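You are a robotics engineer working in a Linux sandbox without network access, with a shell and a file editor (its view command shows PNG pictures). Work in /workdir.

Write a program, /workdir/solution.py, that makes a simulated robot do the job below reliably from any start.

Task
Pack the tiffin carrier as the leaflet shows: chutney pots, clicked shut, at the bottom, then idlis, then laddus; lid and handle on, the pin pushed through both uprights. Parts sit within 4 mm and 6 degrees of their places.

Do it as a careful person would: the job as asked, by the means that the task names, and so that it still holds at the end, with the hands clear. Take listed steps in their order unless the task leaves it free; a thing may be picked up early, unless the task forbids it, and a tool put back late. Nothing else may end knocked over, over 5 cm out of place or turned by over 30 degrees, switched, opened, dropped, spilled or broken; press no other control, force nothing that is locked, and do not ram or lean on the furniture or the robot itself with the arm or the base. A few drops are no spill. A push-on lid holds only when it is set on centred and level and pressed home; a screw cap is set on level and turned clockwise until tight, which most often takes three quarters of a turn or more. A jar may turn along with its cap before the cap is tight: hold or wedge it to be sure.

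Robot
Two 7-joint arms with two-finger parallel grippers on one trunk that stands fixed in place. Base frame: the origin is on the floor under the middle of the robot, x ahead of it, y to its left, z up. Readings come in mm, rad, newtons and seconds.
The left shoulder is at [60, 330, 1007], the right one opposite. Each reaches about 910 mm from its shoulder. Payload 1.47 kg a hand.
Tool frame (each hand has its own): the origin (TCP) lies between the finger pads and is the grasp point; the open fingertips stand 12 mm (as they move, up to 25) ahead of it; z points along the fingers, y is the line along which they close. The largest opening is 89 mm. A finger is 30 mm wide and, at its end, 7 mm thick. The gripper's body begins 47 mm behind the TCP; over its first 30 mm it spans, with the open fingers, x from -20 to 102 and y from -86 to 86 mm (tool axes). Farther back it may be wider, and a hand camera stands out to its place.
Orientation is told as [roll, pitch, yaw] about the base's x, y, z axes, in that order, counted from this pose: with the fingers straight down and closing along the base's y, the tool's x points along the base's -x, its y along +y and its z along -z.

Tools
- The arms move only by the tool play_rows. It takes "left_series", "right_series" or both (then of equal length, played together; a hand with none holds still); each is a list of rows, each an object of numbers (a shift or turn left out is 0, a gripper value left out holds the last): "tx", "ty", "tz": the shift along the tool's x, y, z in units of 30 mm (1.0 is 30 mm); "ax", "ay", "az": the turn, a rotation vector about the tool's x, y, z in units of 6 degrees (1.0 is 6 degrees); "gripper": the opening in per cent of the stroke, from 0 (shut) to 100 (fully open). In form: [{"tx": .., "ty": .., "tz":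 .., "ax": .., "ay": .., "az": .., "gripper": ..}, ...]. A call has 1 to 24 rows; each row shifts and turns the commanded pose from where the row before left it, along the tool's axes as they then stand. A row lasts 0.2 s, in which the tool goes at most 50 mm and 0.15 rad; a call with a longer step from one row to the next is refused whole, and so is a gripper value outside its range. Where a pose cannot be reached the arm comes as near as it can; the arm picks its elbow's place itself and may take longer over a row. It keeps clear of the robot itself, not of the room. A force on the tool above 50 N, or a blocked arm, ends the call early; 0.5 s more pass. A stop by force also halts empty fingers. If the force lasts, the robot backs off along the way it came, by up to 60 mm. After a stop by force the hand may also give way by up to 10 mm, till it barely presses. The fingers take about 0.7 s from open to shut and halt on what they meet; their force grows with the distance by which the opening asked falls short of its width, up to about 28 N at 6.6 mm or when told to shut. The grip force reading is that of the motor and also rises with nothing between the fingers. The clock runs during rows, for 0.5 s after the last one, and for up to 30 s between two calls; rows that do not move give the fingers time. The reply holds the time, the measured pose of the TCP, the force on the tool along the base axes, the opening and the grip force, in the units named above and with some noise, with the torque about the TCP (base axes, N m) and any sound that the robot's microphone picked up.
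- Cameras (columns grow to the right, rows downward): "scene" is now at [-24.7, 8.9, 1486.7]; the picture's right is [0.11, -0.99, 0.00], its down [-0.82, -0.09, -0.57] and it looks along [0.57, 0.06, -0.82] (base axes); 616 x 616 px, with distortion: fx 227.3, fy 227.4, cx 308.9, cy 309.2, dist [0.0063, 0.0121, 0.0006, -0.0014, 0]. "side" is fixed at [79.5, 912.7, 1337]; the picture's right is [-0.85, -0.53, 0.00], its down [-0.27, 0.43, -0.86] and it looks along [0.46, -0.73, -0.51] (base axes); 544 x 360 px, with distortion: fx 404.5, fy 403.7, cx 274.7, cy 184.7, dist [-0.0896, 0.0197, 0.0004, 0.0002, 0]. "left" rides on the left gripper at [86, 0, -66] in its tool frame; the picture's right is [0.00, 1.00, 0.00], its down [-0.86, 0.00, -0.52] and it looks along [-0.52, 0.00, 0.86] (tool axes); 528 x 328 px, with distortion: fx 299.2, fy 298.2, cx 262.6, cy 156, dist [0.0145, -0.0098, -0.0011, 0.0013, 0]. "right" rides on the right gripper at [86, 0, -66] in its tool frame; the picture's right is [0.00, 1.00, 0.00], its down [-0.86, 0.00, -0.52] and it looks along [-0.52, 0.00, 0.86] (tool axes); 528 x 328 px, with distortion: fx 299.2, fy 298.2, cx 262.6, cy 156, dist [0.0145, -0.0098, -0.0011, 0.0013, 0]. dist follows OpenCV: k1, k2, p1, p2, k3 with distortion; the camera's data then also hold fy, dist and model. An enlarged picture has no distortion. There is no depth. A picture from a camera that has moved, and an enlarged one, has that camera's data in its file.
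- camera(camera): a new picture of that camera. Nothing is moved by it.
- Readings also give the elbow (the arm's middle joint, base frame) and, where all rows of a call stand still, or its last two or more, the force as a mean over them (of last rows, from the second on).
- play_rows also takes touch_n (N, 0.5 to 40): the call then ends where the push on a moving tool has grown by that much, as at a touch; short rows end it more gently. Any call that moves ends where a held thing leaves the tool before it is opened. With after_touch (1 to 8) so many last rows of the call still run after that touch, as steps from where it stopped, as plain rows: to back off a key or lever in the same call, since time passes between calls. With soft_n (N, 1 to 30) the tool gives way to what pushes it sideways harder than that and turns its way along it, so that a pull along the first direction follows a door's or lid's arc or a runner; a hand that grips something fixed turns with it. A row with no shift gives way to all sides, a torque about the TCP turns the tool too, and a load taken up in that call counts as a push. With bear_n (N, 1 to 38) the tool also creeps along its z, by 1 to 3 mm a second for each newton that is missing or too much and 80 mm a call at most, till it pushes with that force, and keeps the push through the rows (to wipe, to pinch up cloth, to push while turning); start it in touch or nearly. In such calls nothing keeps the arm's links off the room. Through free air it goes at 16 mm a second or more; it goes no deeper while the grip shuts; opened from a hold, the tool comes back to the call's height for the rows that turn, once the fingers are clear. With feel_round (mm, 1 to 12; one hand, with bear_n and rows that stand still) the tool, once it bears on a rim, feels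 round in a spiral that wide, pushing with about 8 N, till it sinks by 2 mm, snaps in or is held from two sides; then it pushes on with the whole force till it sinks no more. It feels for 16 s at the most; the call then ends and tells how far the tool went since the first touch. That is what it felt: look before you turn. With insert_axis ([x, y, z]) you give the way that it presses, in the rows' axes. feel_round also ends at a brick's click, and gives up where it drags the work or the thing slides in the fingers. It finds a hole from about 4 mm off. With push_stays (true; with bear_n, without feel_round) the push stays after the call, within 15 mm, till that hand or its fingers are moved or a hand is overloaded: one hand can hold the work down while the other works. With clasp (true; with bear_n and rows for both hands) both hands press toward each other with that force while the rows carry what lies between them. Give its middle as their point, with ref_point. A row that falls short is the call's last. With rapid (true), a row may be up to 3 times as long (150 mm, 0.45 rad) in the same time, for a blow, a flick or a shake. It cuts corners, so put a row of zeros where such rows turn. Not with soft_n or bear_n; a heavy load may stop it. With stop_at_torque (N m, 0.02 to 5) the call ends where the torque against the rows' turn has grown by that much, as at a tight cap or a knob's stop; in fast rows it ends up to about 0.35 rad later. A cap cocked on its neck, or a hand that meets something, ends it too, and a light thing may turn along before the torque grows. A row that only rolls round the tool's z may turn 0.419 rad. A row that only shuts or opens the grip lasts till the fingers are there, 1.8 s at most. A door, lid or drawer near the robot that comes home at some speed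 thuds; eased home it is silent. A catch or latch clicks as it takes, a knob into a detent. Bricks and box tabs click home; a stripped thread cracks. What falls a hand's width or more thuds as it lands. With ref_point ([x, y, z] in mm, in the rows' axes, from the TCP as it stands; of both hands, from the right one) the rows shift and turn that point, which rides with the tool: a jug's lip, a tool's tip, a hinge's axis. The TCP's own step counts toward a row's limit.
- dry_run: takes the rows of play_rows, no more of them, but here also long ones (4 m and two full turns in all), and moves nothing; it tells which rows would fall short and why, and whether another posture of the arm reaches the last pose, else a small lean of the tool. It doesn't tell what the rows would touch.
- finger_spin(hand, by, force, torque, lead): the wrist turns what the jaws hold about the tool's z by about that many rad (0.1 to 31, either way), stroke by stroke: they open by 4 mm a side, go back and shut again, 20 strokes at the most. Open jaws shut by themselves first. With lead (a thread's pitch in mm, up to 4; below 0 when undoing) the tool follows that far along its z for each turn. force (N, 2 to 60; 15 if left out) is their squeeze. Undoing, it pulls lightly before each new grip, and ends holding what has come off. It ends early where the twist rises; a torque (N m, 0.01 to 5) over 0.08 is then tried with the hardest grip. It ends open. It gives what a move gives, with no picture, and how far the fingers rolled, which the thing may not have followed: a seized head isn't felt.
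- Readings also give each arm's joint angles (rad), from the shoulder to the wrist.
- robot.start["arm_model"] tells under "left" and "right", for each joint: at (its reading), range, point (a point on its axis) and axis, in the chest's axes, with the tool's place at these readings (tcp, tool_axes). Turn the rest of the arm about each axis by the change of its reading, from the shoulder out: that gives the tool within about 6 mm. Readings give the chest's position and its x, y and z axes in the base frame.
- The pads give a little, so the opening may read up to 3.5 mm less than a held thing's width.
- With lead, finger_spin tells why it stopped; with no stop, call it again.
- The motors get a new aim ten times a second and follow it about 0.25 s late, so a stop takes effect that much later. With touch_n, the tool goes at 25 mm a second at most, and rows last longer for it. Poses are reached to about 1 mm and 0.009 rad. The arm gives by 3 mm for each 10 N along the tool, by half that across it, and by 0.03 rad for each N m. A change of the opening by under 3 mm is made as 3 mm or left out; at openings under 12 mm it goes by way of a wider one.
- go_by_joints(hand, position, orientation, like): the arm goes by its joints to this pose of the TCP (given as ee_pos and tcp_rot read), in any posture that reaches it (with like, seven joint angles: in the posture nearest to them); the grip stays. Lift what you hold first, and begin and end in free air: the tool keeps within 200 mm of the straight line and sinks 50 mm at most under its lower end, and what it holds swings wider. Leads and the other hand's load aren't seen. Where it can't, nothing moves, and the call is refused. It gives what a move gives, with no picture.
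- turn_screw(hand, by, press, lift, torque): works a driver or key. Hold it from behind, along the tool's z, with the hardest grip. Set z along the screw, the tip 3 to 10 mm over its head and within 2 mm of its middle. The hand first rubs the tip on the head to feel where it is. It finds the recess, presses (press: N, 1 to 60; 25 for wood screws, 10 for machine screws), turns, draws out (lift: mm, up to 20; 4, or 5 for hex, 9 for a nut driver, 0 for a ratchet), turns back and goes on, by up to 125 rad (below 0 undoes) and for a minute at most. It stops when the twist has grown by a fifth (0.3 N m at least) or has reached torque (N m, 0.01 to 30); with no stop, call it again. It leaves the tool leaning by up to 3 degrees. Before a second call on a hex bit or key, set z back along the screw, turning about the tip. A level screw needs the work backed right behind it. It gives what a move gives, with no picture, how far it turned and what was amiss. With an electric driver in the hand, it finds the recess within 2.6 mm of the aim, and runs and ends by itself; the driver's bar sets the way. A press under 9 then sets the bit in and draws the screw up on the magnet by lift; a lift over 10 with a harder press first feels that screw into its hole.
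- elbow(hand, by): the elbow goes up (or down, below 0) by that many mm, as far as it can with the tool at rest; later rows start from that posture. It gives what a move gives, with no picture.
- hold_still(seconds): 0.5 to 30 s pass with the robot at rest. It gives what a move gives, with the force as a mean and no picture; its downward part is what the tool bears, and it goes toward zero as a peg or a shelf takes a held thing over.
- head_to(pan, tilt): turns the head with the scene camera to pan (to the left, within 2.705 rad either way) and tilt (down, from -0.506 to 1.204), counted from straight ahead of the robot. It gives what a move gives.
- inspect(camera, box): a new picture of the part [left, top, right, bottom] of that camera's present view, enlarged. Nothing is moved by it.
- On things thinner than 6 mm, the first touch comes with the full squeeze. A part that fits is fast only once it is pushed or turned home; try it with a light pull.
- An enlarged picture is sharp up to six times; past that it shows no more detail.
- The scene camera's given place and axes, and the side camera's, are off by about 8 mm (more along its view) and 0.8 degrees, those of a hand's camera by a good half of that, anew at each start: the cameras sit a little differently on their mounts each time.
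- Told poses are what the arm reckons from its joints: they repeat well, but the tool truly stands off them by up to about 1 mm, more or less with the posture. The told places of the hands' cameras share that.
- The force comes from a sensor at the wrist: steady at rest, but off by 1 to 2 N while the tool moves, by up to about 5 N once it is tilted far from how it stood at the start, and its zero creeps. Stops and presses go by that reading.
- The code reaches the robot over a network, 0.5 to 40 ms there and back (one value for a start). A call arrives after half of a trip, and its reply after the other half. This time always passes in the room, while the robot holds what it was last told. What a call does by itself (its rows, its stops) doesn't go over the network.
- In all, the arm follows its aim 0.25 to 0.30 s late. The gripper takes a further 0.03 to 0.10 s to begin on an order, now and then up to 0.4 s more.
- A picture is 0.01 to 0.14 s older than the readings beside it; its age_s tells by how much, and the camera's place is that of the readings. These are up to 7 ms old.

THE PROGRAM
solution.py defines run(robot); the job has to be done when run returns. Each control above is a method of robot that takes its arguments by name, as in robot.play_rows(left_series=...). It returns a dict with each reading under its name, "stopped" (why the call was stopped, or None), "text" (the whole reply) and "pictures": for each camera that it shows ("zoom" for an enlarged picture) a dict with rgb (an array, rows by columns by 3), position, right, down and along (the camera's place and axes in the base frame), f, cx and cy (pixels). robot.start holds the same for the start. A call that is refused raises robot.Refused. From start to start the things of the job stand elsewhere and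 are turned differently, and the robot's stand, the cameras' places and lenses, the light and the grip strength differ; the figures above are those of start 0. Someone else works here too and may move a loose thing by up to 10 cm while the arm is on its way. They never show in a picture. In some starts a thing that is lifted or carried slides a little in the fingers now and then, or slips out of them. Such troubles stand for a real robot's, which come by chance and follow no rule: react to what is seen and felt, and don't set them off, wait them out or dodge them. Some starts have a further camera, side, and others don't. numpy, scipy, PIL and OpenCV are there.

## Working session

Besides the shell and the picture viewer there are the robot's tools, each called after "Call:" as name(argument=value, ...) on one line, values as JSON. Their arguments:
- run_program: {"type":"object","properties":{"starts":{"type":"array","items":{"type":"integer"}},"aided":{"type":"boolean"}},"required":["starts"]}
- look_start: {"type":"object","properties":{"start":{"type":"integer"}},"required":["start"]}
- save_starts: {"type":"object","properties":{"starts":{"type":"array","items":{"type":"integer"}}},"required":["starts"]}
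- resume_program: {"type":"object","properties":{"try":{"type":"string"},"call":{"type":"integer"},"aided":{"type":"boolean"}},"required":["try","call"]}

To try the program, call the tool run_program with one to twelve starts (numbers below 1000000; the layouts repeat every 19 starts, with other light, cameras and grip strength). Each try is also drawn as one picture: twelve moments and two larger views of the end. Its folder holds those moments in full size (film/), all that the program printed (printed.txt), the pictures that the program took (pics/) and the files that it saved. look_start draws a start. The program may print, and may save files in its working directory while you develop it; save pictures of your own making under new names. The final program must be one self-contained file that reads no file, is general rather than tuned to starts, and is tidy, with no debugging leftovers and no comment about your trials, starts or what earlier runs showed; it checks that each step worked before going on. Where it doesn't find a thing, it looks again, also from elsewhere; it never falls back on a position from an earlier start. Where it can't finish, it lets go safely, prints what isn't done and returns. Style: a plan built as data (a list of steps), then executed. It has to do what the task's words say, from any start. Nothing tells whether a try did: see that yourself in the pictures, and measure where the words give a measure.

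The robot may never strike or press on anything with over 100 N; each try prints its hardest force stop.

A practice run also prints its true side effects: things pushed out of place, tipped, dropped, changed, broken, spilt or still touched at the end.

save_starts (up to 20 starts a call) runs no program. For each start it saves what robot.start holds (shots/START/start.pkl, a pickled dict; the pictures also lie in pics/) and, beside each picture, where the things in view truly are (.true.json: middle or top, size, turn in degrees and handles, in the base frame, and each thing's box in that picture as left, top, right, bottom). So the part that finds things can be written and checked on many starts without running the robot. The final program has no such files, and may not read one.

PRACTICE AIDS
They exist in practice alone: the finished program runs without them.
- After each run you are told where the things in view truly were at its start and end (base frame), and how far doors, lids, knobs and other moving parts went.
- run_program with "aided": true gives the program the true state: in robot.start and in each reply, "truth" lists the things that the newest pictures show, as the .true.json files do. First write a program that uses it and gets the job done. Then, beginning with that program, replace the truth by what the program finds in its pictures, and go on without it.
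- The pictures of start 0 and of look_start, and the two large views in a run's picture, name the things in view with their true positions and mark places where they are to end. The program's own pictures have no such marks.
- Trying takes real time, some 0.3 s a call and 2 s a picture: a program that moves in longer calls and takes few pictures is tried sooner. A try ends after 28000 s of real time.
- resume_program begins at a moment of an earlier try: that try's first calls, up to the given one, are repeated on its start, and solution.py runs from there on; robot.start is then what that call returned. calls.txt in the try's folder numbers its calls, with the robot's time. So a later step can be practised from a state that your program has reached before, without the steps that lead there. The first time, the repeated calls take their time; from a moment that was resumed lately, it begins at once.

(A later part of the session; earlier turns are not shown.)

```bash
cd /workdir && cat src/f_plan.py
```

```text
# ---------------------------------------------------------------- planning grasps

EASY_REACH = 620.0                             # from a shoulder, seen from above
CARRIER_YAW = -90.0                            # the pin then goes in from the right
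ALL_ROUND = tuple(range(0, 360, 15))


@dataclass(frozen=True)
class Grip:
    """How a kind of thing is held."""
    width: float
    height: float                              # of the grasp point, over the thing's origin
    tips: float                                # how far the fingertips reach past the grasp point
    stations: tuple = ((0, 0, 0),)             # x and y of the grasp point, and the tool's yaw
    spins: tuple = ALL_ROUND                   # turns that leave the thing as it was
    leans: tuple = (0, -4, 4, -8, 8, -12, 12, -16, 16, -22, 22)
    rolls: tuple = (0,)
    shifts: tuple = (0,)                       # of the fingers along their own width
    ground: float = -99.0                      # the fingertips' corners stay above this height
    least: float = -99.0                       # and still reach this far past the grasp point
    room: float = 16.0                         # the fingers come down this much wider than the thing
    release: float = 16.0                      # and let go this much wider

    def holds(self, over_floor=0.0):
        """The ways to hold a thing that lies so high over the table or the tray, as the tool's pose in its frame."""
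        tips = square(1.0, 1.0) * [15.0, (self.width + self.room) / 2 + 6.7, 0] + tip_ahead(self.width) * UP
        for (x, y, yaw), lean, roll, shift in itertools.product(self.stations, self.leans, self.rolls, self.shifts):
            hold = tool_pose([x, y, self.height], yaw, lean, roll) * Pose([shift, 0, self.tips - tip_ahead(self.width)])
            lift = max(0.0, max(self.ground, 0.8 - over_floor) - hold(tips)[:, 2].min())
            if self.tips - lift > self.least:
                yield hold.raised(lift)


FACETS = 90.0 + 11.25 * np.arange(-2.5, 3)     # a tin's wall is made of flat strips; the fingers take one by its middle
RIM_STATIONS = tuple((*(56.2 * heading(azimuth))[:2], azimuth + side) for azimuth in FACETS for side in (-90, 90))
GRIPS = {
    "frame": Grip(3, 162, 14, ((UPRIGHT, 0, 90), (UPRIGHT, 0, -90)), (0, 180), (0, -10, 10, -20, 20), room=26),
    "tin": Grip(5.2, 36, 12, RIM_STATIONS, (0, 180), (0, -10, 10, -20, 20), room=22),
    "pot": Grip(44, 22, 8, shifts=(-3, 3), release=4),
    "cap": Grip(49.5, 4, 3, shifts=(-3, 3), ground=0.8, room=14, release=3.6),
    "idli": Grip(48, 13, 7, spins=tuple(range(0, 360, 36)), shifts=(-2.5, 2.5), ground=4, room=9, release=4),
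    "laddu": Grip(38, 17, 7, spins=tuple(range(0, 360, 36)), shifts=(-4, 4), room=10, release=4),
    "lid": Grip(48, 15, 3.5, leans=(0, -6, 6, -12, 12), ground=10),
    "handle": Grip(18, BAR_HEIGHT, 15, spins=(0, 180), leans=(0, -10, 10), rolls=(0, -10, 10, -20, 20), room=20),
    "pin": Grip(16, 0, 13, ((-5, 0, 180),), (0,), (0, -10, 10, -20, 20), (0, -10, 10, -20, 20), least=3.5, room=18, release=12),
}


@dataclass
class Move:
    """One thing's way from where it is to a place."""
    arm: Arm
    thing: Thing
    grasp: Pose                                # the tool in the thing's frame
    opening: float                             # of the fingers as they come down on it
    spin: Pose                                 # the thing in the frame of its place
    cost: float


def clearance(tool, boxes, cloud):
    """How far the points stay from these boxes of the tool frame; below 0 some lie inside."""
    local = np.float32(tool.R.T @ (cloud - tool.p).T)
    local = local[:, np.all((local.T > boxes[:, 0].min(0) - 20) & (local.T < boxes[:, 1].max(0) + 20), 1)]
    if local.size == 0:
        return 20.0
    middles, halves = np.float32(boxes.mean(1)).T, np.float32(boxes[:, 1] - boxes[:, 0]).T / 2
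    outside = np.abs(local[:, None] - middles[..., None]) - halves[..., None]
    deepest = float(outside.max(0).min())
    return deepest if deepest < 0 else float(np.sqrt(np.sum(np.maximum(outside, 0) ** 2, 0).min()))


@functools.lru_cache(maxsize=32)
def hand_boxes(opening):
    return np.vstack([finger_boxes(opening), BODY_BOXES])


def cruising(world, tool, load=None):
    """The tool's pose raised till the fingers, and a load given in the tool frame, pass over everything."""
    points = block([-16, -40, 0], [16, 40, 25], 100) if load is None else np.vstack([load, [0, 0, 25]])
    return tool.raised(world.skyline + 13.0 - tool(points)[:, 2].min())


def off_wall(world, arm, tool):
    """The tool's pose, swung about the shoulder till the arm has room to turn without its elbow meeting the wall."""
    swings = [tool] + [arm.swung(tool, UP, angle) for angle in range(3, 46, 3)]
    return next((pose for pose in swings if world.from_wall(pose.p) > 380.0 or pose.p[2] > world.z + WALL_HEIGHT), swings[-1])


def reaches(world, arm, tool):
    """How easily an arm reaches a pose with its wrist clear of the wall: below 0 it does not."""
    return min(arm.slack(tool), 2 * (world.from_wall(tool([0, 0, -WRIST_BACK])) - WRIST_BULGE - 10.0))


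def crowding(tool, boxes, obstacles, give=0.0):
    """How tight it is for the hand among the obstacles, of which those without a margin may give way by so much."""
    cost = 0.0
    for cloud, margin in obstacles:
        gap = clearance(tool, boxes, cloud) - margin
        if gap < (0.0 if margin else -give):
            return np.inf
        cost += max(0.0, 8.0 / (gap + 2.0) - 0.5) if gap > 0 else 3.5 - 3.0 * gap
    return cost


def straining(world, arm, tool, load, obstacles):
    """How hard it is for an arm to come down to a tool pose with that load; infinite where it cannot."""
    slack = min(reaches(world, arm, tool), arm.slack(tool.raised(LIFT)))
    if slack < 3.0:
        return np.inf
    high, cost = cruising(world, tool, load), 40.0 / (slack + 5.0)
    inward = arm.within_reach(high).p - high.p
    if not inward.any():
        return cost
    boxes = np.vstack([hand_boxes(60.0), [[load.min(0), load.max(0)]]])
    return cost + 0.02 * np.linalg.norm(inward) + crowding(tool.raised(LIFT + 10).shifted(inward), boxes, obstacles)


def plan_move(world, arms, thing, place, failed=()):
    """The least awkward way to bring a thing to a place in one grasp, or None; it shuns tool poses that have failed."""
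    def cheapest(pose, turns, opening, obstacles, give, budget):
        """For each arm, the cost and the turn of the best way to hold the thing at that pose."""
        choice, boxes = {arm: (budget[arm], None) for arm in arms if budget[arm] > 0}, hand_boxes(opening)
        for turn in (standing([0, 0, 0], angle) for angle in turns if choice):
            tool = pose * turn * hold
            tight = crowding(tool, boxes, obstacles, give)
            tight += sum(2.0 for other in failed if apart(tool.p, other.p) < 20.0 and tool.angle_to(other) < 7.0)
            for arm in (arm for arm in choice if tight < choice[arm][0]):
                cost = tight + straining(world, arm, tool, load, obstacles)
                choice[arm] = (cost, turn) if cost < choice[arm][0] else choice[arm]
        return {arm: found for arm, found in choice.items() if found[1]}

    grip, best = GRIPS[thing.kind], None
    at_pick, at_place = world.obstacles(thing.pose.p, thing), world.obstacles(place.p, thing)
    if thing.kind in INWARD and world.frame.gap_to(place.p) < 0:
        at_place.append((np.vstack(world.frame.solids[1:]) - world.inward(thing.kind, place), 1.0))
    spins = ALL_ROUND if thing.kind in ROUND else grip.spins
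    opening, give = (grip.width + grip.release, 2.5) if thing.packed else (grip.width + grip.room, 0.5)
    arms = [arm for arm in arms if max(apart(pose.p, arm.shoulder) for pose in (thing.pose, place)) < 860.0]
    for hold in grip.holds(thing.pose.p[2] - world.floor_at(thing.pose.p)):
        load, ceiling = hold.inverse()(np.vstack(SOLIDS[thing.kind])[::5]), best.cost if best else 1e3
        base = {arm: 0.08 * hold.tilt + 0.01 * max(0.0, apart(thing.pose.p, arm.shoulder) - 500.0) for arm in arms}
        budget = {arm: ceiling - base[arm] for arm in arms}
        placing = cheapest(place, spins, grip.width + grip.release, at_place, 2.5, budget)
        budget = {arm: ceiling - base[arm] - placing[arm][0] if arm in placing else 0.0 for arm in arms}
        for arm, (picking, at) in cheapest(thing.pose, grip.spins, opening, at_pick, give, budget).items():
            cost = base[arm] + placing[arm][0] + picking
            if best is None or cost < best.cost:
                best = Move(arm, thing, at * hold, opening, placing[arm][1] * at.inverse(), cost)
    return best


def free_spots(world, arms, thing):
    """Places on the table where a thing could be set down to be taken anew, the best first."""
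    places = world.frame.pose.p + square(300, 20)
    room = world.room_chart([thing])(places) - np.linalg.norm(np.vstack(SOLIDS[thing.kind])[:, :2], axis=1).max()
    stretch = np.array([max(apart(place, arm.shoulder) for arm in arms) for place in places])
    costs = np.maximum(stretch - EASY_REACH, 0) + 3 * np.maximum(30 - room, 0) + 0.1 * np.linalg.norm(places - thing.pose.p, axis=1)
    return [standing(places[k], CARRIER_YAW).raised(14.0 * (thing.kind == "pin")) for k in np.argsort(costs) if room[k] > 8.0]


def carrier_spot(world, arms, shunned=None):
    """Where the carrier should stand for both hands to work on it, away from a shunned spot; the way has to be free."""
    start = world.frame.pose.p
    room = world.room_chart(world.packed())
    places = start + square(200, 5)
    ways = start + np.linspace(0, 1, 25)[:, None, None] * (places - start)
    radius = 68.0 if world.packed("tin") else 64.5
    free = room(ways).min(0) >= min(radius + 4.0, room(start[None])[0] - 0.5)
    costs = sum(np.maximum(np.linalg.norm((places - arm.shoulder)[:, :2], axis=1) - EASY_REACH, 0) ** 2 / 50 for arm in arms)
    costs += np.maximum(radius + 25 - room(places), 0) ** 2 / 20 + 0.05 * np.linalg.norm(places - start, axis=1)
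    costs[len(places) // 2] -= 12.0
    if shunned is not None:
        gaps = np.linalg.norm((ways - shunned)[..., :2], axis=-1)
        costs += 20.0 * (np.maximum(190.0 - gaps[-1], 0) + gaps[0] - gaps.min(0))
    return standing(places[np.where(free, costs, np.inf).argmin()], CARRIER_YAW)


def plan_carry(world, arms, goal):
    """The arm, its hold on an upright, and the carrier's poses on the way to goal; or None."""
    start, grip, best = world.frame.pose, GRIPS["frame"], (np.inf, None)
    obstacles = [np.vstack(thing.solids) for thing in world.things if not thing.packed]
    for turn in (wrap(goal.yaw - start.yaw, 180), wrap(goal.yaw - start.yaw + 180, 360)):
        rows = max(np.linalg.norm(goal.p - start.p) / 10.0, abs(turn) / 4.0)
        way = [standing(start.p + s * (goal.p - start.p), start.yaw + s * turn) for s in [0, *gently(rows)]]
        for arm, hold, spin in itertools.product(arms, grip.holds(), grip.spins):
            hold = standing([0, 0, 0], spin) * hold
            tools = [pose * hold for pose in way]
            slack = min(reaches(world, arm, tool) for tool in [*tools[::2], tools[0].raised(40), tools[-1].raised(40)])
            cost = 40.0 / (slack + 5.0) + 0.15 * hold.tilt + 0.01 * abs(turn) if slack > 3.0 else np.inf
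            if cost < best[0] and min(clearance(tool, hand_boxes(30), c) for tool in tools[::3] for c in obstacles) > 8.0:
                best = (cost, (arm, hold, way))
    return best[1]


def vantages(world, arms, target, distance, yaws=range(0, 360, 20), leans=(20,)):
    """Arms and tool poses from which a hand camera sees a target; first those that are near and easy to reach."""
    found = []
    for arm, yaw, lean in itertools.product(arms, yaws, leans):
        pose = viewpoint(target, distance, yaw, lean)
        slack = reaches(world, arm, pose)
        if slack > 8.0 and cruising(world, pose).p[2] < pose.p[2]:
            way = 0.3 * np.linalg.norm(pose.p - arm.aim.p) + 0.5 * abs(arm.twist(pose) - arm.twist(arm.aim))
            found.append((way + 1000.0 / slack, arm, pose))
    return [entry[1:] for entry in sorted(found, key=lambda entry: entry[0])]
```

```bash
cd /workdir && cat src/g_job.py
```

```text
# ---------------------------------------------------------------- the job

ATTEMPTS = 8
CROSS = np.array([[0, 0, 0], [1, 0, 0], [-1, 0, 0], [0, 1, 0], [0, -1, 0]])
NUDGES = {"cap": 1.2 * CROSS, "tin": 1.6 * CROSS, "lid": 1.6 * CROSS, "handle": 1.4 * CROSS}    # tries round the aim
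PIN_STANDOFF = 12.0                            # of its tip from the first upright, while it is lined up
PIN_PITCHES = (0.0, 0.0, -0.9, 0.9)            # tries with its tip a little higher and lower
CARRIER_TOP = block([-85, -60, 130], [180, 60, 190], 60)


@dataclass
class Load:
    """A thing in a hand."""
    arm: Arm
    thing: Thing
    inside: Pose                               # the thing in the tool frame

    @property
    def points(self):
        return self.inside(np.vstack(SOLIDS[self.thing.kind])[::5])


class Job:
    """The robot at its table. The public methods are the actions of the plan."""

    def __init__(self, robot):
        readings = dict(robot.start)
        self.arms = [Arm(robot, readings, side) for side in ("left", "right")]
        self.eyes, self.world, self.load = Eyes(robot), None, None
        self.tries = collections.Counter()     # how often each step has been begun
        self.poses = collections.defaultdict(list)                  # the tool poses at which each step has been tried
        self.placed = {}                       # for each step, the thing that was let go at its place
        self.done = set()
        self.lost_at = None                    # where a thing last slipped from the fingers

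    # ---- moving about

    def _load_of(self, arm):
        return self.load.points if self.load and self.load.arm is arm else None

    def _fly(self, arm, goal, opening=None):
        """Goes up, across over everything, and down to a pose."""
        world = self.world
        here, there = (arm.within_reach(max(pose, cruising(world, pose, self._load_of(arm)), key=lambda p: p.p[2]))
                       for pose in (arm.aim, goal))
        arm.drive(arm.reachable_route(here))
        arm.roam(off_wall(world, arm, here), off_wall(world, arm, there), opening=opening)
        arm.roam(there, goal)

    def _park(self, arm):
        home = np.array([380.0, np.sign(arm.shoulder[1]) * 340.0, 1200.0])
        if np.linalg.norm(arm.pose.p - home) < 30.0:
            return
        if self.world is None and abs(arm.aim.p[1]) > 450.0:
            arm.swing_up(home[2] + 60.0)       # the hand may hang over the wall beside the table, or behind it
        goal = tool_pose(home, 120.0 if arm.twist(arm.pose) < 0 else 240.0)
        if self.world:
            self._fly(arm, goal)
        else:
            arm.roam(goal)

    def _travel(self, arm, goal, opening=None):
        """Goes to a pose, with the other arm out of the way."""
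        for other in self.arms:
            if other is not arm:
                self._park(other)
        if apart(arm.aim.p, goal.p) < 12.0 and arm.aim.angle_to(goal) < 8.0:
            arm.go(goal, opening=opening)
        else:
            self._fly(arm, goal, opening)

    def _hover(self, arm, tool, higher=0.0, opening=None):
        """Goes to the height of passage over a tool pose."""
        self._travel(arm, arm.within_reach(cruising(self.world, tool, self._load_of(arm)).raised(higher)), opening)

    def clear_hands(self, _step=None):
        for arm in self.arms[::-1]:
            self._park(arm)

    # ---- looking

    def look_at_table(self, step):
        """Calibrates the cameras and finds the things."""
        self.world = None
        self.eyes.mounting.clear()
        self.clear_hands()
        tiles = [self.eyes.by_head(strip) for strip in TABLE_STRIPS]
        self.eyes.learn_tint("scene", tiles)
        front, right = table_top(tiles, TABLE_HEIGHT)[:, :2].min(0)
        self.arms[1].ledge = np.array([right, TABLE_HEIGHT + WALL_HEIGHT])
        middle = np.array([np.clip(front + 170.0, 430.0, 530.0) + 25.0 * ((self.tries[step] - 1) % 3), 60.0, TABLE_HEIGHT])
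        views, heights = [], []
        for arm in self.arms:
            seen, height = self.eyes.calibrate(arm, middle + [0, np.sign(arm.shoulder[1]) * 235.0, 0])
            views, heights = views + seen[::2], heights + [height]
            self._park(arm)
        middle[2] = np.mean(heights)
        self.eyes.mounting["scene"] = calibrate_head(tiles, views, middle)
        self.world = World(table_top(tiles, middle[2]))
        self.world.take_in(tiles)
        self._look_around(*SIGNS)
        if not self.world.packed("frame"):
            raise Trouble("the frame was not found")

    def _look_around(self, *kinds):
        """Looks for missing things with the hand cameras, all over the table."""
        world = self.world
        front, right = world.top[:, :2].min(0)
        for x, y in ((330, 120), (330, 450), (130, 450), (130, 120), (130, -100), (130, right + 220), (330, right + 220), (330, -100)):
            if any(world.missing[kind] for kind in kinds):
                for arm, pose in vantages(world, [self.arms[int(y < 0)]], [front + x, y, world.z], 380.0, leans=(20, 0))[:1]:
                    self._travel(arm, pose, STROKE)
                    world.take_in([self.eyes.by_hand(arm)])

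    def _survey(self):
        """Finds the carrier and all loose things anew, from the head."""
        self.clear_hands()
        world, tiles = self.world, [self.eyes.by_head(strip) for strip in TABLE_STRIPS]
        frame, world.things = world.frame, world.loose("leaflet") + world.packed()
        if not world.measure_carrier(tiles, 9.0):
            if world.packed("tin"):
                world.measure_carrier(tiles, 110.0, 45.0)
            else:
                world.things.remove(frame)     # the bare frame is told from the lid and the tins by the scan
        world.take_in(tiles)
        if not world.packed():
            world.things.append(frame)
        self._face_frame()

    def _face_frame(self):
        """The frame looks the same from both ends; its x is taken to point to the side of the pin's knob."""
        frame = self.world.frame
        if not self.world.packed("pot") and abs(wrap(frame.pose.yaw - CARRIER_YAW)) > 90.0:
            frame.pose = frame.pose * standing([0, 0, 0], 180.0)

    def _picture(self, arm, clouds, margin):
        """A hand camera's picture of these solids, with the hand's load left out."""
        view = self.eyes.by_hand(arm, surround(clouds, margin))
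        if self._load_of(arm) is not None:
            view.hide([(view.tool * self.load.inside)(cloud) for cloud in SOLIDS[self.load.thing.kind]], 1.5)
        return view

    def _look_at_carrier(self, arm, reach=7.0, turn=4.0):
        """Measures the carrier from where the hand is. Returns the picture."""
        world = self.world
        clouds = [world.tier.pose(circle(TIN_OUTER, TIN_HEIGHT if world.tier.kind == "tin" else 4.0, 1.0))]
        if arm.pose.p[2] > world.skyline:
            clouds.append(world.frame.pose(block([-64, -8, 170], [64, 8, 180])))
        view = self._picture(arm, clouds, reach)
        if not world.measure_carrier([view], reach, turn):
            raise Trouble("the carrier is not where it was")
        return view

    def _overlook(self, step):
        """Measures the carrier from above, from another side at each try of the step. Returns the picture."""
        choice = vantages(self.world, self.arms, self.world.frame.pose.p + 120.0 * UP, 260.0)
        arm, pose = choice[2 * (self.tries[step] - 1) % max(len(choice), 1)]
        self._travel(arm, pose, STROKE)
        return self._look_at_carrier(arm)

    def _find(self, arm, thing, reach=8.0, turn=6.0):
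        """Measures a thing from where the hand is. Returns whether it was there."""
        return self.world.find(self._picture(arm, thing.solids, reach + 6.0), thing, reach, turn)

    def _measure_load(self):
        """Checks that the load is still held, and looks how a hard one sits in the fingers. Returns whether it slid."""
        load = self.load
        kind, grip = load.thing.kind, GRIPS[load.thing.kind]
        if not self._holding():
            raise Trouble(f"the {kind} slipped from the fingers")
        if kind in FOOD:
            return False
        view = self.eyes.by_hand(load.arm, surround([load.arm.pose(load.points)], 6.0))
        pivot = standing(view.tool([0, 0, tip_ahead(grip.width) - grip.tips]), tool_angles(view.tool)[0])
        pose, sureness = in_fingers(view, kind, view.tool * load.inside, pivot)
        if sureness < 0.22:
            raise Trouble(f"the {kind} is not in the fingers as it should be")
        before, load.inside = load.inside, view.tool.inverse() * pose
        return load.inside.p[2] - before.p[2] > 2.0 or load.inside.angle_to(before) > 3.0

    # ---- taking and giving

    def _close(self, arm, kind):
        """Shuts the fingers on a thing: fully on a hard one, and on food till they just hold it."""
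        width = GRIPS[kind].width
        if kind not in FOOD:
            arm.grip(0.0, wait=1)
            if abs(arm.width - width) > (2.0 if kind == "frame" else 3.5):
                raise Trouble(f"the fingers did not close on the {kind}")
            return
        asked = width - 2.0
        for _ in range(8):
            arm.grip(asked, wait=3)
            squeeze = self._steady_squeeze(arm)
            if squeeze > (0.6 if arm.width - asked > 0.8 else 1.05):       # jaws that fall short by a millimetre press hard
                return
            asked -= np.clip(1.0 - squeeze / 1.6, 0.35, 1.0)
            arm.grip(asked + 9.0)              # the fingers make no step as small as that
        raise Trouble(f"the fingers did not find the {kind}")

    @staticmethod
    def _steady_squeeze(arm):
        """The grip force, once two readings agree."""
        readings = []
        while len(readings) < 2 or (abs(readings[-1] - readings[-2]) > 0.6 and len(readings) < 5):
            arm.rest()
            readings.append(arm.squeeze)
        return np.mean(readings[-2:])

    def _holding(self):
        arm, kind = self.load.arm, self.load.thing.kind
        if kind in FOOD:
            return arm.squeeze > 0.6 or self._steady_squeeze(arm) > 0.3
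        return arm.squeeze > 0.5 and arm.width > GRIPS[kind].width - 4.0

    def _grasp(self, move, look=True):
        arm, thing = move.arm, move.thing
        self._travel(arm, (thing.pose * move.grasp).raised(LIFT), move.opening)
        if look and not self._find(arm, thing):
            raise Trouble(f"the {thing.kind} is not where it was")
        goal = thing.pose * move.grasp
        if arm.feel(goal, via=[goal.raised(LIFT - 8.0)]) > 2.5:
            raise Trouble(f"the fingers met something on their way to the {thing.kind}")
        self._close(arm, thing.kind)
        inside = arm.pose.inverse() * thing.pose
        inside.p[1] = move.grasp.inverse().p[1]                  # the fingers have centred it
        self.load, thing.packed = Load(arm, thing, inside), thing.packed and thing.kind in SMALL

    def _pick(self, move):
        self._grasp(move)
        move.arm.go(move.arm.aim.raised(LIFT), speed=120.0)
        if not self._holding():
            raise Trouble(f"the {move.thing.kind} slipped from the fingers")

    def _let_go(self, height):
        """Lets go of the load, which rests at that height, and lifts the hand off."""
        load, self.load = self.load, None
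        pose, load.thing.packed = load.arm.pose * load.inside, load.thing in self.placed.values()
        self.world.note(load.thing, standing([*pose.p[:2], height], pose.yaw))
        load.arm.grip(load.arm.width + GRIPS[load.thing.kind].release, wait=1)
        load.arm.go(load.arm.within_reach(load.arm.aim.raised(LIFT)), speed=120.0)

    def _set_down(self, place):
        """Sets the load down at a place where it can stand."""
        arm, soft = self.load.arm, self.load.thing.kind in FOOD
        goal = place * self.load.inside.inverse()
        self._travel(arm, goal.raised(LIFT))
        arm.feel(goal, 2.5 if soft else 4.0, beyond=0.0 if soft else 3.0)
        self._let_go(place.p[2])

    def empty_hands(self):
        """Lifts the hands out of where they are, and puts back what they hold."""
        for arm in self.arms:
            arm.aim = arm.pose
            if self.world and self.world.packed() and arm.aim.p[2] < self.world.skyline + 20.0:
                if self._load_of(arm) is None and arm.squeeze > 0.5:
                    arm.grip(arm.width + 6.0, wait=1)
                arm.follow(arm.route(arm.within_reach(arm.aim.raised(30.0)), speed=80.0))
        if self.load and self._holding():
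            self._set_down(self.load.thing.pose)
        elif self.load:
            self.lost_at = self.load.arm.pose(self.load.inside.p)
        self.load = None

    def recover(self):
        """Gets ready for another try."""
        self.empty_hands()
        if self.world and self.world.packed():
            self._survey()

    # ---- standing the carrier

    def _carry(self, goal):
        """Carries the frame, with what is in it, to a place on the table."""
        world = self.world
        if apart(goal.p, world.frame.pose.p) > 1.0 or abs(wrap(goal.yaw - world.frame.pose.yaw, 180)) > 8.0:
            for looked in (False, True):
                plan = plan_carry(world, self.arms, goal)
                if plan is None:
                    raise Trouble("no hand can carry the frame")
                arm, hold, way = plan
                self._hover(arm, way[0] * hold, 0.0 if looked else 30.0, GRIPS["frame"].room)
                self._look_at_carrier(arm)
            start = world.frame.pose * hold
            if arm.feel(start, via=[start.raised(36.0)]) > 2.5:
                raise Trouble("the fingers met something on their way to the upright")
            self._close(arm, "frame")
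            try:
                arm.drive(arm.route(start.raised(6.0), speed=20.0) + [(pose * hold).raised(6.0) for pose in way[1:]])
            finally:
                arm.feel(arm.aim.raised(start.p[2] - arm.aim.p[2] - 1.0), beyond=6.0)
                arm.grip(GRIPS["frame"].room, wait=1)
                moved = arm.pose * hold.inverse()
                world.move_carrier(world.frame, standing([*moved.p[:2], world.z], moved.yaw))
            self._hover(arm, arm.aim, 30.0)
            self._look_at_carrier(arm, 9.0, 8.0)
        self._face_frame()

    def stand_carrier(self, _step):
        """Stands the carrier where both hands can work on it."""
        self._carry(carrier_spot(self.world, self.arms))

    # ---- packing

    def _candidates(self, step):
        """The things that could serve for a step, the nearest first. One that was lost may lean on the carrier."""
        world = self.world
        if step in self.placed:
            return [self.placed[step]]
        if not world.loose(step.kind):
            self._look_around(step.kind)
        if not world.loose(step.kind):
            if self.lost_at is not None and apart(self.lost_at, world.frame.pose.p) < 150.0 and not world.packed("lid"):
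< truncated lines 314-355 >
...  """Lowers the load into its place, trying a little aside where it rests too high. Returns whether it is down."""
        arm, seat, via = move.arm, self._aim(step, move), []
        if step.kind in SMALL:
            inward, clear = self.world.inward(step.kind, self.world.seat(step)), SOLIDS[step.kind][0][:, 2].max() + 3.0
            arm.settle(seat.raised(LIFT - 5.0).shifted(inward))
            via = [seat.raised(clear + 4.0).shifted(inward), seat.raised(clear)]
        if step.kind in FOOD:                  # it may hang a little lower in the light grip
            return arm.feel(seat.raised(0.5), 2.5, via=via) < 6.5
        for nudge in NUDGES.get(step.kind, CROSS[:1]):
            goal = seat.shifted(turned(tool_angles(seat)[0]) @ nudge)
            if not via:
                arm.settle(goal.raised(arm.aim.p[2] - goal.p[2]))
            short, via = arm.feel(goal, beyond=6.0, via=via), []
            down = short < (3.0 if step.kind in SMALL else 2.1)
            if down or (step.kind in SMALL and short > 9.0):
                return down
            arm.go(arm.aim.raised(6.0), speed=60.0)
        return False

    def _snap_shut(self, arm, cap):
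        """Presses a cap that lies on its pot home with the shut fingers. Returns whether it clicked."""
        yaw, lean, _ = tool_angles(arm.aim)
        tool = tool_pose(cap.pose([0, 0, CAP_HEIGHT]), yaw, lean) * Pose([np.clip(2.0 * lean, -10, 10), 0, -tip_ahead(0.0)])
        self._travel(arm, tool.raised(LIFT), 0.0)
        snapped = -5.0 < arm.feel(tool, beyond=6.0) < 3.5 and arm.press(28.0)
        arm.go(arm.aim.raised(LIFT), speed=120.0)
        return snapped

    def _release(self, step):
        """Lets go of the load at the step's place."""
        self.placed[step] = self.load.thing
        self._let_go(self.world.seat(step).p[2])

    def _forget(self, step):
        """Notes that a step's thing is not in the carrier after all."""
        thing = self.placed.pop(step)
        self.world.things = [other for other in self.world.things if other is not thing]

    def _bring(self, step):
        """Takes a thing to the step's place; a cap is clicked shut there."""
        world, move = self.world, self._choose(step, self.arms)
        arm = move.arm
        if step.kind not in SMALL:
            self._hover(arm, world.seat(step) * move.spin * move.grasp, 25.0, 60.0)
            self._look_at_carrier(arm)
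        self._pick(move)
        for _ in range(2):
            self._hover(arm, self._aim(step, move))
            self._sight(step, move)
            if step.kind in SMALL:
                self._travel(arm, self._aim(step, move).raised(LIFT))
                self._sight(step, move)
            if self._lower(step, move):
                break
        else:
            raise Trouble(f"the {step.kind} does not go down into its place")
        if step.kind == "cap":
            pot = world.pot_at(world.seat(step))
            pot.shut = pot.shut or arm.press(20.0)
            self._release(step)
            pot.shut = pot.shut or self._snap_shut(arm, move.thing)
        else:
            self._release(step)

    def _near_seat(self, step):
        """Whether a step's thing is near enough to its place; later tries may use up more of the 4 mm."""
        pose, seat = self.placed[step].pose, self.world.seat(step)
        askew = 0.0 if step.kind in ROUND else abs(wrap(pose.yaw - seat.yaw, 180))
        return apart(pose.p, seat.p) < min(2.75 + 0.25 * self.tries[step], 3.9) and askew < 5.0

    def _in_place(self, step):
        """Looks whether the step's thing sits in its place. Its neighbours' steps are undone where they do not."""
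        world, thing, view = self.world, self.placed[step], self._overlook(step)
        for other, neighbour in self.placed.items():
            if other is not step and neighbour in world.contents and world.find(view, neighbour, needed=0.45):
                if not self._near_seat(other):
                    self.done.discard(other)
        if thing is world.tier:
            if step.kind == "tin":
                world.measure_lugs(view)
        elif not (world.find(view, thing) or step.kind in SMALL and world.find(view, thing, reach=None)):
            if step.kind in SMALL or not thing.packed:
                self._forget(step)
            return False
        thing.checked = self._near_seat(step) and (step.kind != "cap" or world.pot_at(world.seat(step)).shut)
        return thing.checked

    def pack(self, step):
        """Sees to it that a thing sits in its place in the carrier."""
        world = self.world
        if step.kind in SMALL and step not in self.placed and self.tries[step] > 1 and world.missing[step.kind]:
            self.placed[step] = Thing(step.kind, world.seat(step), packed=True)        # it may have fallen into the tin
            world.things.append(self.placed[step])
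        if step in self.placed and self._in_place(step):
            return
        if step.kind in SMALL or step not in self.placed or self.tries[step] > 2:      # a large part first gets another look
            self._bring(step)
            if self._in_place(step):
                return
        raise Trouble(f"the {step.kind} is not seen to sit in its place")

    # ---- the pin

    def _watch(self, from_above):
        """A picture of the carrier's top, from the left hand or else from the head; the carrier is measured in it."""
        world, (watcher, holder) = self.world, self.arms
        hand = [holder.pose(block(*corners, 8.0)) for corners in hand_boxes(round(holder.width))]
        frame, top = world.frame.pose, world.frame.pose(CARRIER_TOP)
        if from_above:
            target = frame([40, 0, HOLE_HEIGHT])
            choice = [pose for _, pose in vantages(world, [watcher], target, 300.0, range(60, 241, 20), (30, 15))
                      if clearance(pose, hand_boxes(STROKE), np.vstack(hand)) > 15.0]
            if not choice:
                raise Trouble("the left hand finds no place to watch the pin from")
            self._fly(watcher, min(choice, key=lambda pose: apart(pose(LENS.p), target) // 40.0), STROKE)
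            view = self.eyes.by_hand(watcher, top)
        self._park(watcher)
        view = (view if from_above else self.eyes.by_head(top)).without(hand)
        if not world.measure_carrier([view], 8.0):
            raise Trouble("the carrier is not where it was")
        return view

    def _measure_pin(self):
        """Checks from the side that the pin has not tipped in the fingers, and measures from above how it lies in them."""
        load, view = self.load, self._watch(from_above=False)
        if not self._holding():
            raise Trouble("the pin slipped from the fingers")
        tool, pin = load.arm.pose, load.arm.pose * load.inside
        pins = [Pose(tool.p, pin.R @ turned(pitch=pitch) @ pin.R.T) * pin.shifted(-tool.p) for pitch in np.arange(-12, 12.1, 0.75)]
        level, tipped = (fit([view], shaft_outline, pose, (0, 0, 3, 0, 1, 0))
                         for pose in (pin, search(view, shaft_outline, pins, square(6.0, 1.5, [UP]))))
        if tipped[0].angle_to(pin) > 3.0 and tipped[1] > level[1] + 0.15:
            load.inside = tool.inverse() * tipped[0]
            raise Trouble("the pin has tipped in the fingers")
        view = self._watch(from_above=True)
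        pin = search(view, shaft_outline, spun(pin, 3.0, 0.5), square(3.0, 0.75, [pin.R[:, 1]]), 0.75)
        pin, support, _ = fit([view], pin_outline, pin, (0.3, 2, 0, 0, 0, 2), 1.5)
        if support < 0.25:
            raise Trouble("the pin is not seen clearly")
        load.inside = tool.inverse() * pin

    def _examine(self, pin):
        """Measures a pin that may have left its rest, from beside it and from above."""
        def steepness(choice):
            _, y, z = (pin.pose.inverse() * choice[1])(LENS.p)
            return np.degrees(np.arctan2(z, abs(y)))

        views = []
        for slope in (45.0, 90.0):
            choice = vantages(self.world, self.arms, pin.pose([60, 0, 0]), 420.0, leans=(-15, 0, 15))
            arm, pose = min(choice, key=lambda entry: abs(steepness(entry) - slope) // 8.0)
            self._travel(arm, pose, STROKE)
            views.append(self._picture(arm, pin.solids, 20.0))
        pin.pose = lying_pin(*views, pin.pose)

    @staticmethod
    def _thread(arm, start, goal, depths, free):
        """Slides the pin gently by these depths, giving way where a hole presses on it. Returns whether it arrived."""
        length, along = np.linalg.norm(goal.p - start.p), unit(goal.p - start.p)
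        way, stops = [start.toward(goal, depth / length) for depth in [*depths[depths < length], length]], [-np.inf] * 2
        for _ in range(8):
            if not arm.follow([pose for pose in way if (pose.p - arm.pose.p) @ along > 0.5], touch_n=2.5):
                return True
            force = arm.rest() - free
            aside = force - (force @ along) * along
            stops.append(arm.pose.p @ along)
            if -force @ along > 2.0 + 0.5 * np.linalg.norm(aside) or stops[-1] < stops[-3] + 2.0:
                break
            way = [pose.shifted(0.5 * aside) for pose in way]
            arm.go(arm.aim.shifted(0.5 * aside), speed=30.0)
        return False

    def _push_through(self, arm, start, goal):
        """Pushes the pin to its goal, or draws it back if it meets something. Returns whether it is in the uprights."""
        free, depths = arm.rest(), np.arange(0, 2 * PIN_TIP, 1.5)
        near_hole = np.abs(depths[:, None] - PIN_STANDOFF - [0.0, 2 * UPRIGHT]).min(1) < 7.0
        with contextlib.suppress(*FAULTS):
            if self._thread(arm, start, goal, depths[near_hole | (depths % 4.5 == 0)], free):
                self._watch(from_above=False)
                return True
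        back = unit(start.p - goal.p)
        return not self._thread(arm, arm.aim, arm.aim.shifted(back * (0.1 + (start.p - arm.aim.p) @ back)), depths[::3], free)

    def _insert(self, step):
        """Takes the pin with the right hand and pushes it through, under the eye of the left."""
        def tool(offset):
            return self.world.seat(step) * offset * self.load.inside.inverse()

        arm, drawn = self.arms[1], Pose([step.spot.p[0] - PIN_TIP - UPRIGHT - PIN_STANDOFF, 0, 0])
        if self.tries[step] > 1:
            self._examine(self._candidates(step)[0])
        self._pick(self._choose(step, [arm]))
        self._hover(arm, tool(drawn), 25.0)
        self._watch(from_above=False)
        self._travel(arm, tool(drawn))
        for pitch in PIN_PITCHES:
            self._measure_pin()
            start = tool(drawn * Pose([0, 0, 0], turned(pitch=pitch)))
            lined_up = np.linalg.norm(start.p - arm.pose.p) < 5.0 and start.angle_to(arm.pose) < 3.0
            arm.settle(start)
            if lined_up and self._push_through(arm, start, tool(Pose([0, 0, 0]))):
                return self._release(step)
        raise Trouble("the pin does not go through the uprights")

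    def _slide_pin(self, step):
        """Takes the pin that is in the uprights by its knob again, and slides it to its place."""
        arm, seat = self.arms[1], self.world.seat(step)
        move = self._choose(step, [arm])
        way = seat.R[:, 0] * ((seat.p - move.thing.pose.p) @ seat.R[:, 0])
        self._grasp(move, look=False)
        try:
            arm.feel(arm.aim.shifted(way), 3.0)
        finally:
            self._release(step)

    def _pin_in_place(self, step):
        """Looks how deep the pin sits in the uprights. If it is not seen there, it is taken to have fallen out."""
        self._park(self.arms[1])
        view = self._watch(from_above=True).without(solids_of(self.world.packed("handle"))[1:2])
        seat, pin = self.world.seat(step), self.placed[step]
        pose = seat * Pose(seat.inverse()(pin.pose.p) * [1, 0, 0])
        pose = search(view, pin_outline, [pose], square(20.0, 1.5, [seat.R[:, 0]]))
        pin.pose, support, _ = fit([view], pin_outline, pose, (5, 1, 0, 0, 0, 0.5))
        if support < 0.3:
            self._forget(step)
            raise Trouble("the pin is not seen in the uprights")
        return self._near_seat(step)

    def lock(self, step):
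        """Sees to it that the pin is through both uprights."""
        if step not in self.placed:
            self._insert(step)
        if self._pin_in_place(step):
            return
        self._slide_pin(step)
        if not self._pin_in_place(step):
            raise Trouble("the pin is not seen to sit in its place")


# ---------------------------------------------------------------- the plan

@dataclass(frozen=True, eq=False)
class Step:
    name: str
    action: object
    kind: str = None
    spot: Pose = None                          # the thing's place in the frame


def tin(level):
    return Step(f"put tin {level + 1} in the frame", Job.pack, "tin", Pose([0, 0, FRAME_FLOOR + level * TIN_PITCH]))


def three(verb, kind, level, radius, over_floor=0.0):
    height = FRAME_FLOOR + level * TIN_PITCH + TIN_FLOOR + over_floor
    return [Step(f"{verb} {kind} {number}", Job.pack, kind, standing(radius * heading(azimuth) + height * UP, azimuth))
            for number, azimuth in enumerate((90, 210, 330), 1)]


PLAN = [
    Step("look at the table", Job.look_at_table),
    Step("stand the frame within reach", Job.stand_carrier),
    tin(0),
    *three("pack", "pot", 0, 29.6),
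    *three("click on", "cap", 0, 29.6, POT_HEIGHT - 5.0),
    Step("stand the carrier within reach of the tray", Job.stand_carrier),
    tin(1),
    *three("pack", "idli", 1, 29.3),
    tin(2),
    *three("pack", "laddu", 2, 24.0),
    Step("put the lid on", Job.pack, "lid", Pose([0, 0, 135.0])),
    Step("put the handle on", Job.pack, "handle", Pose([0, 0, 154.0])),
    Step("push the pin through", Job.lock, "pin", standing([82.2, 0, HOLE_HEIGHT], 180.0)),
    Step("clear the hands", Job.clear_hands),
]


def attempt(job, step, after_trouble):
    """Tries a step once. Returns whether it is done."""
    job.tries[step] += 1
    try:
        if after_trouble:
            job.recover()
        step.action(job, step)
    except FAULTS as fault:
        print(f"{step.name}: {fault}")
        return False
    job.done.add(step)
    return True


def carry_out(job, plan):
    """Works on the first step that is not done, till none is left or one has failed too often. Returns those left."""
    well = True
    while (left := [step for step in plan if step not in job.done]) and job.tries[left[0]] < ATTEMPTS:
        well = attempt(job, left[0], after_trouble=not well)
    return left


def run(robot):
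    job = Job(robot)
    left = carry_out(job, PLAN)
    if not left:
        print("The carrier is packed.")
        return
    for action in (job.empty_hands, job.clear_hands):
        with contextlib.suppress(*FAULTS):
            action()
    print("Not done:", "; ".join(step.name for step in left))
```

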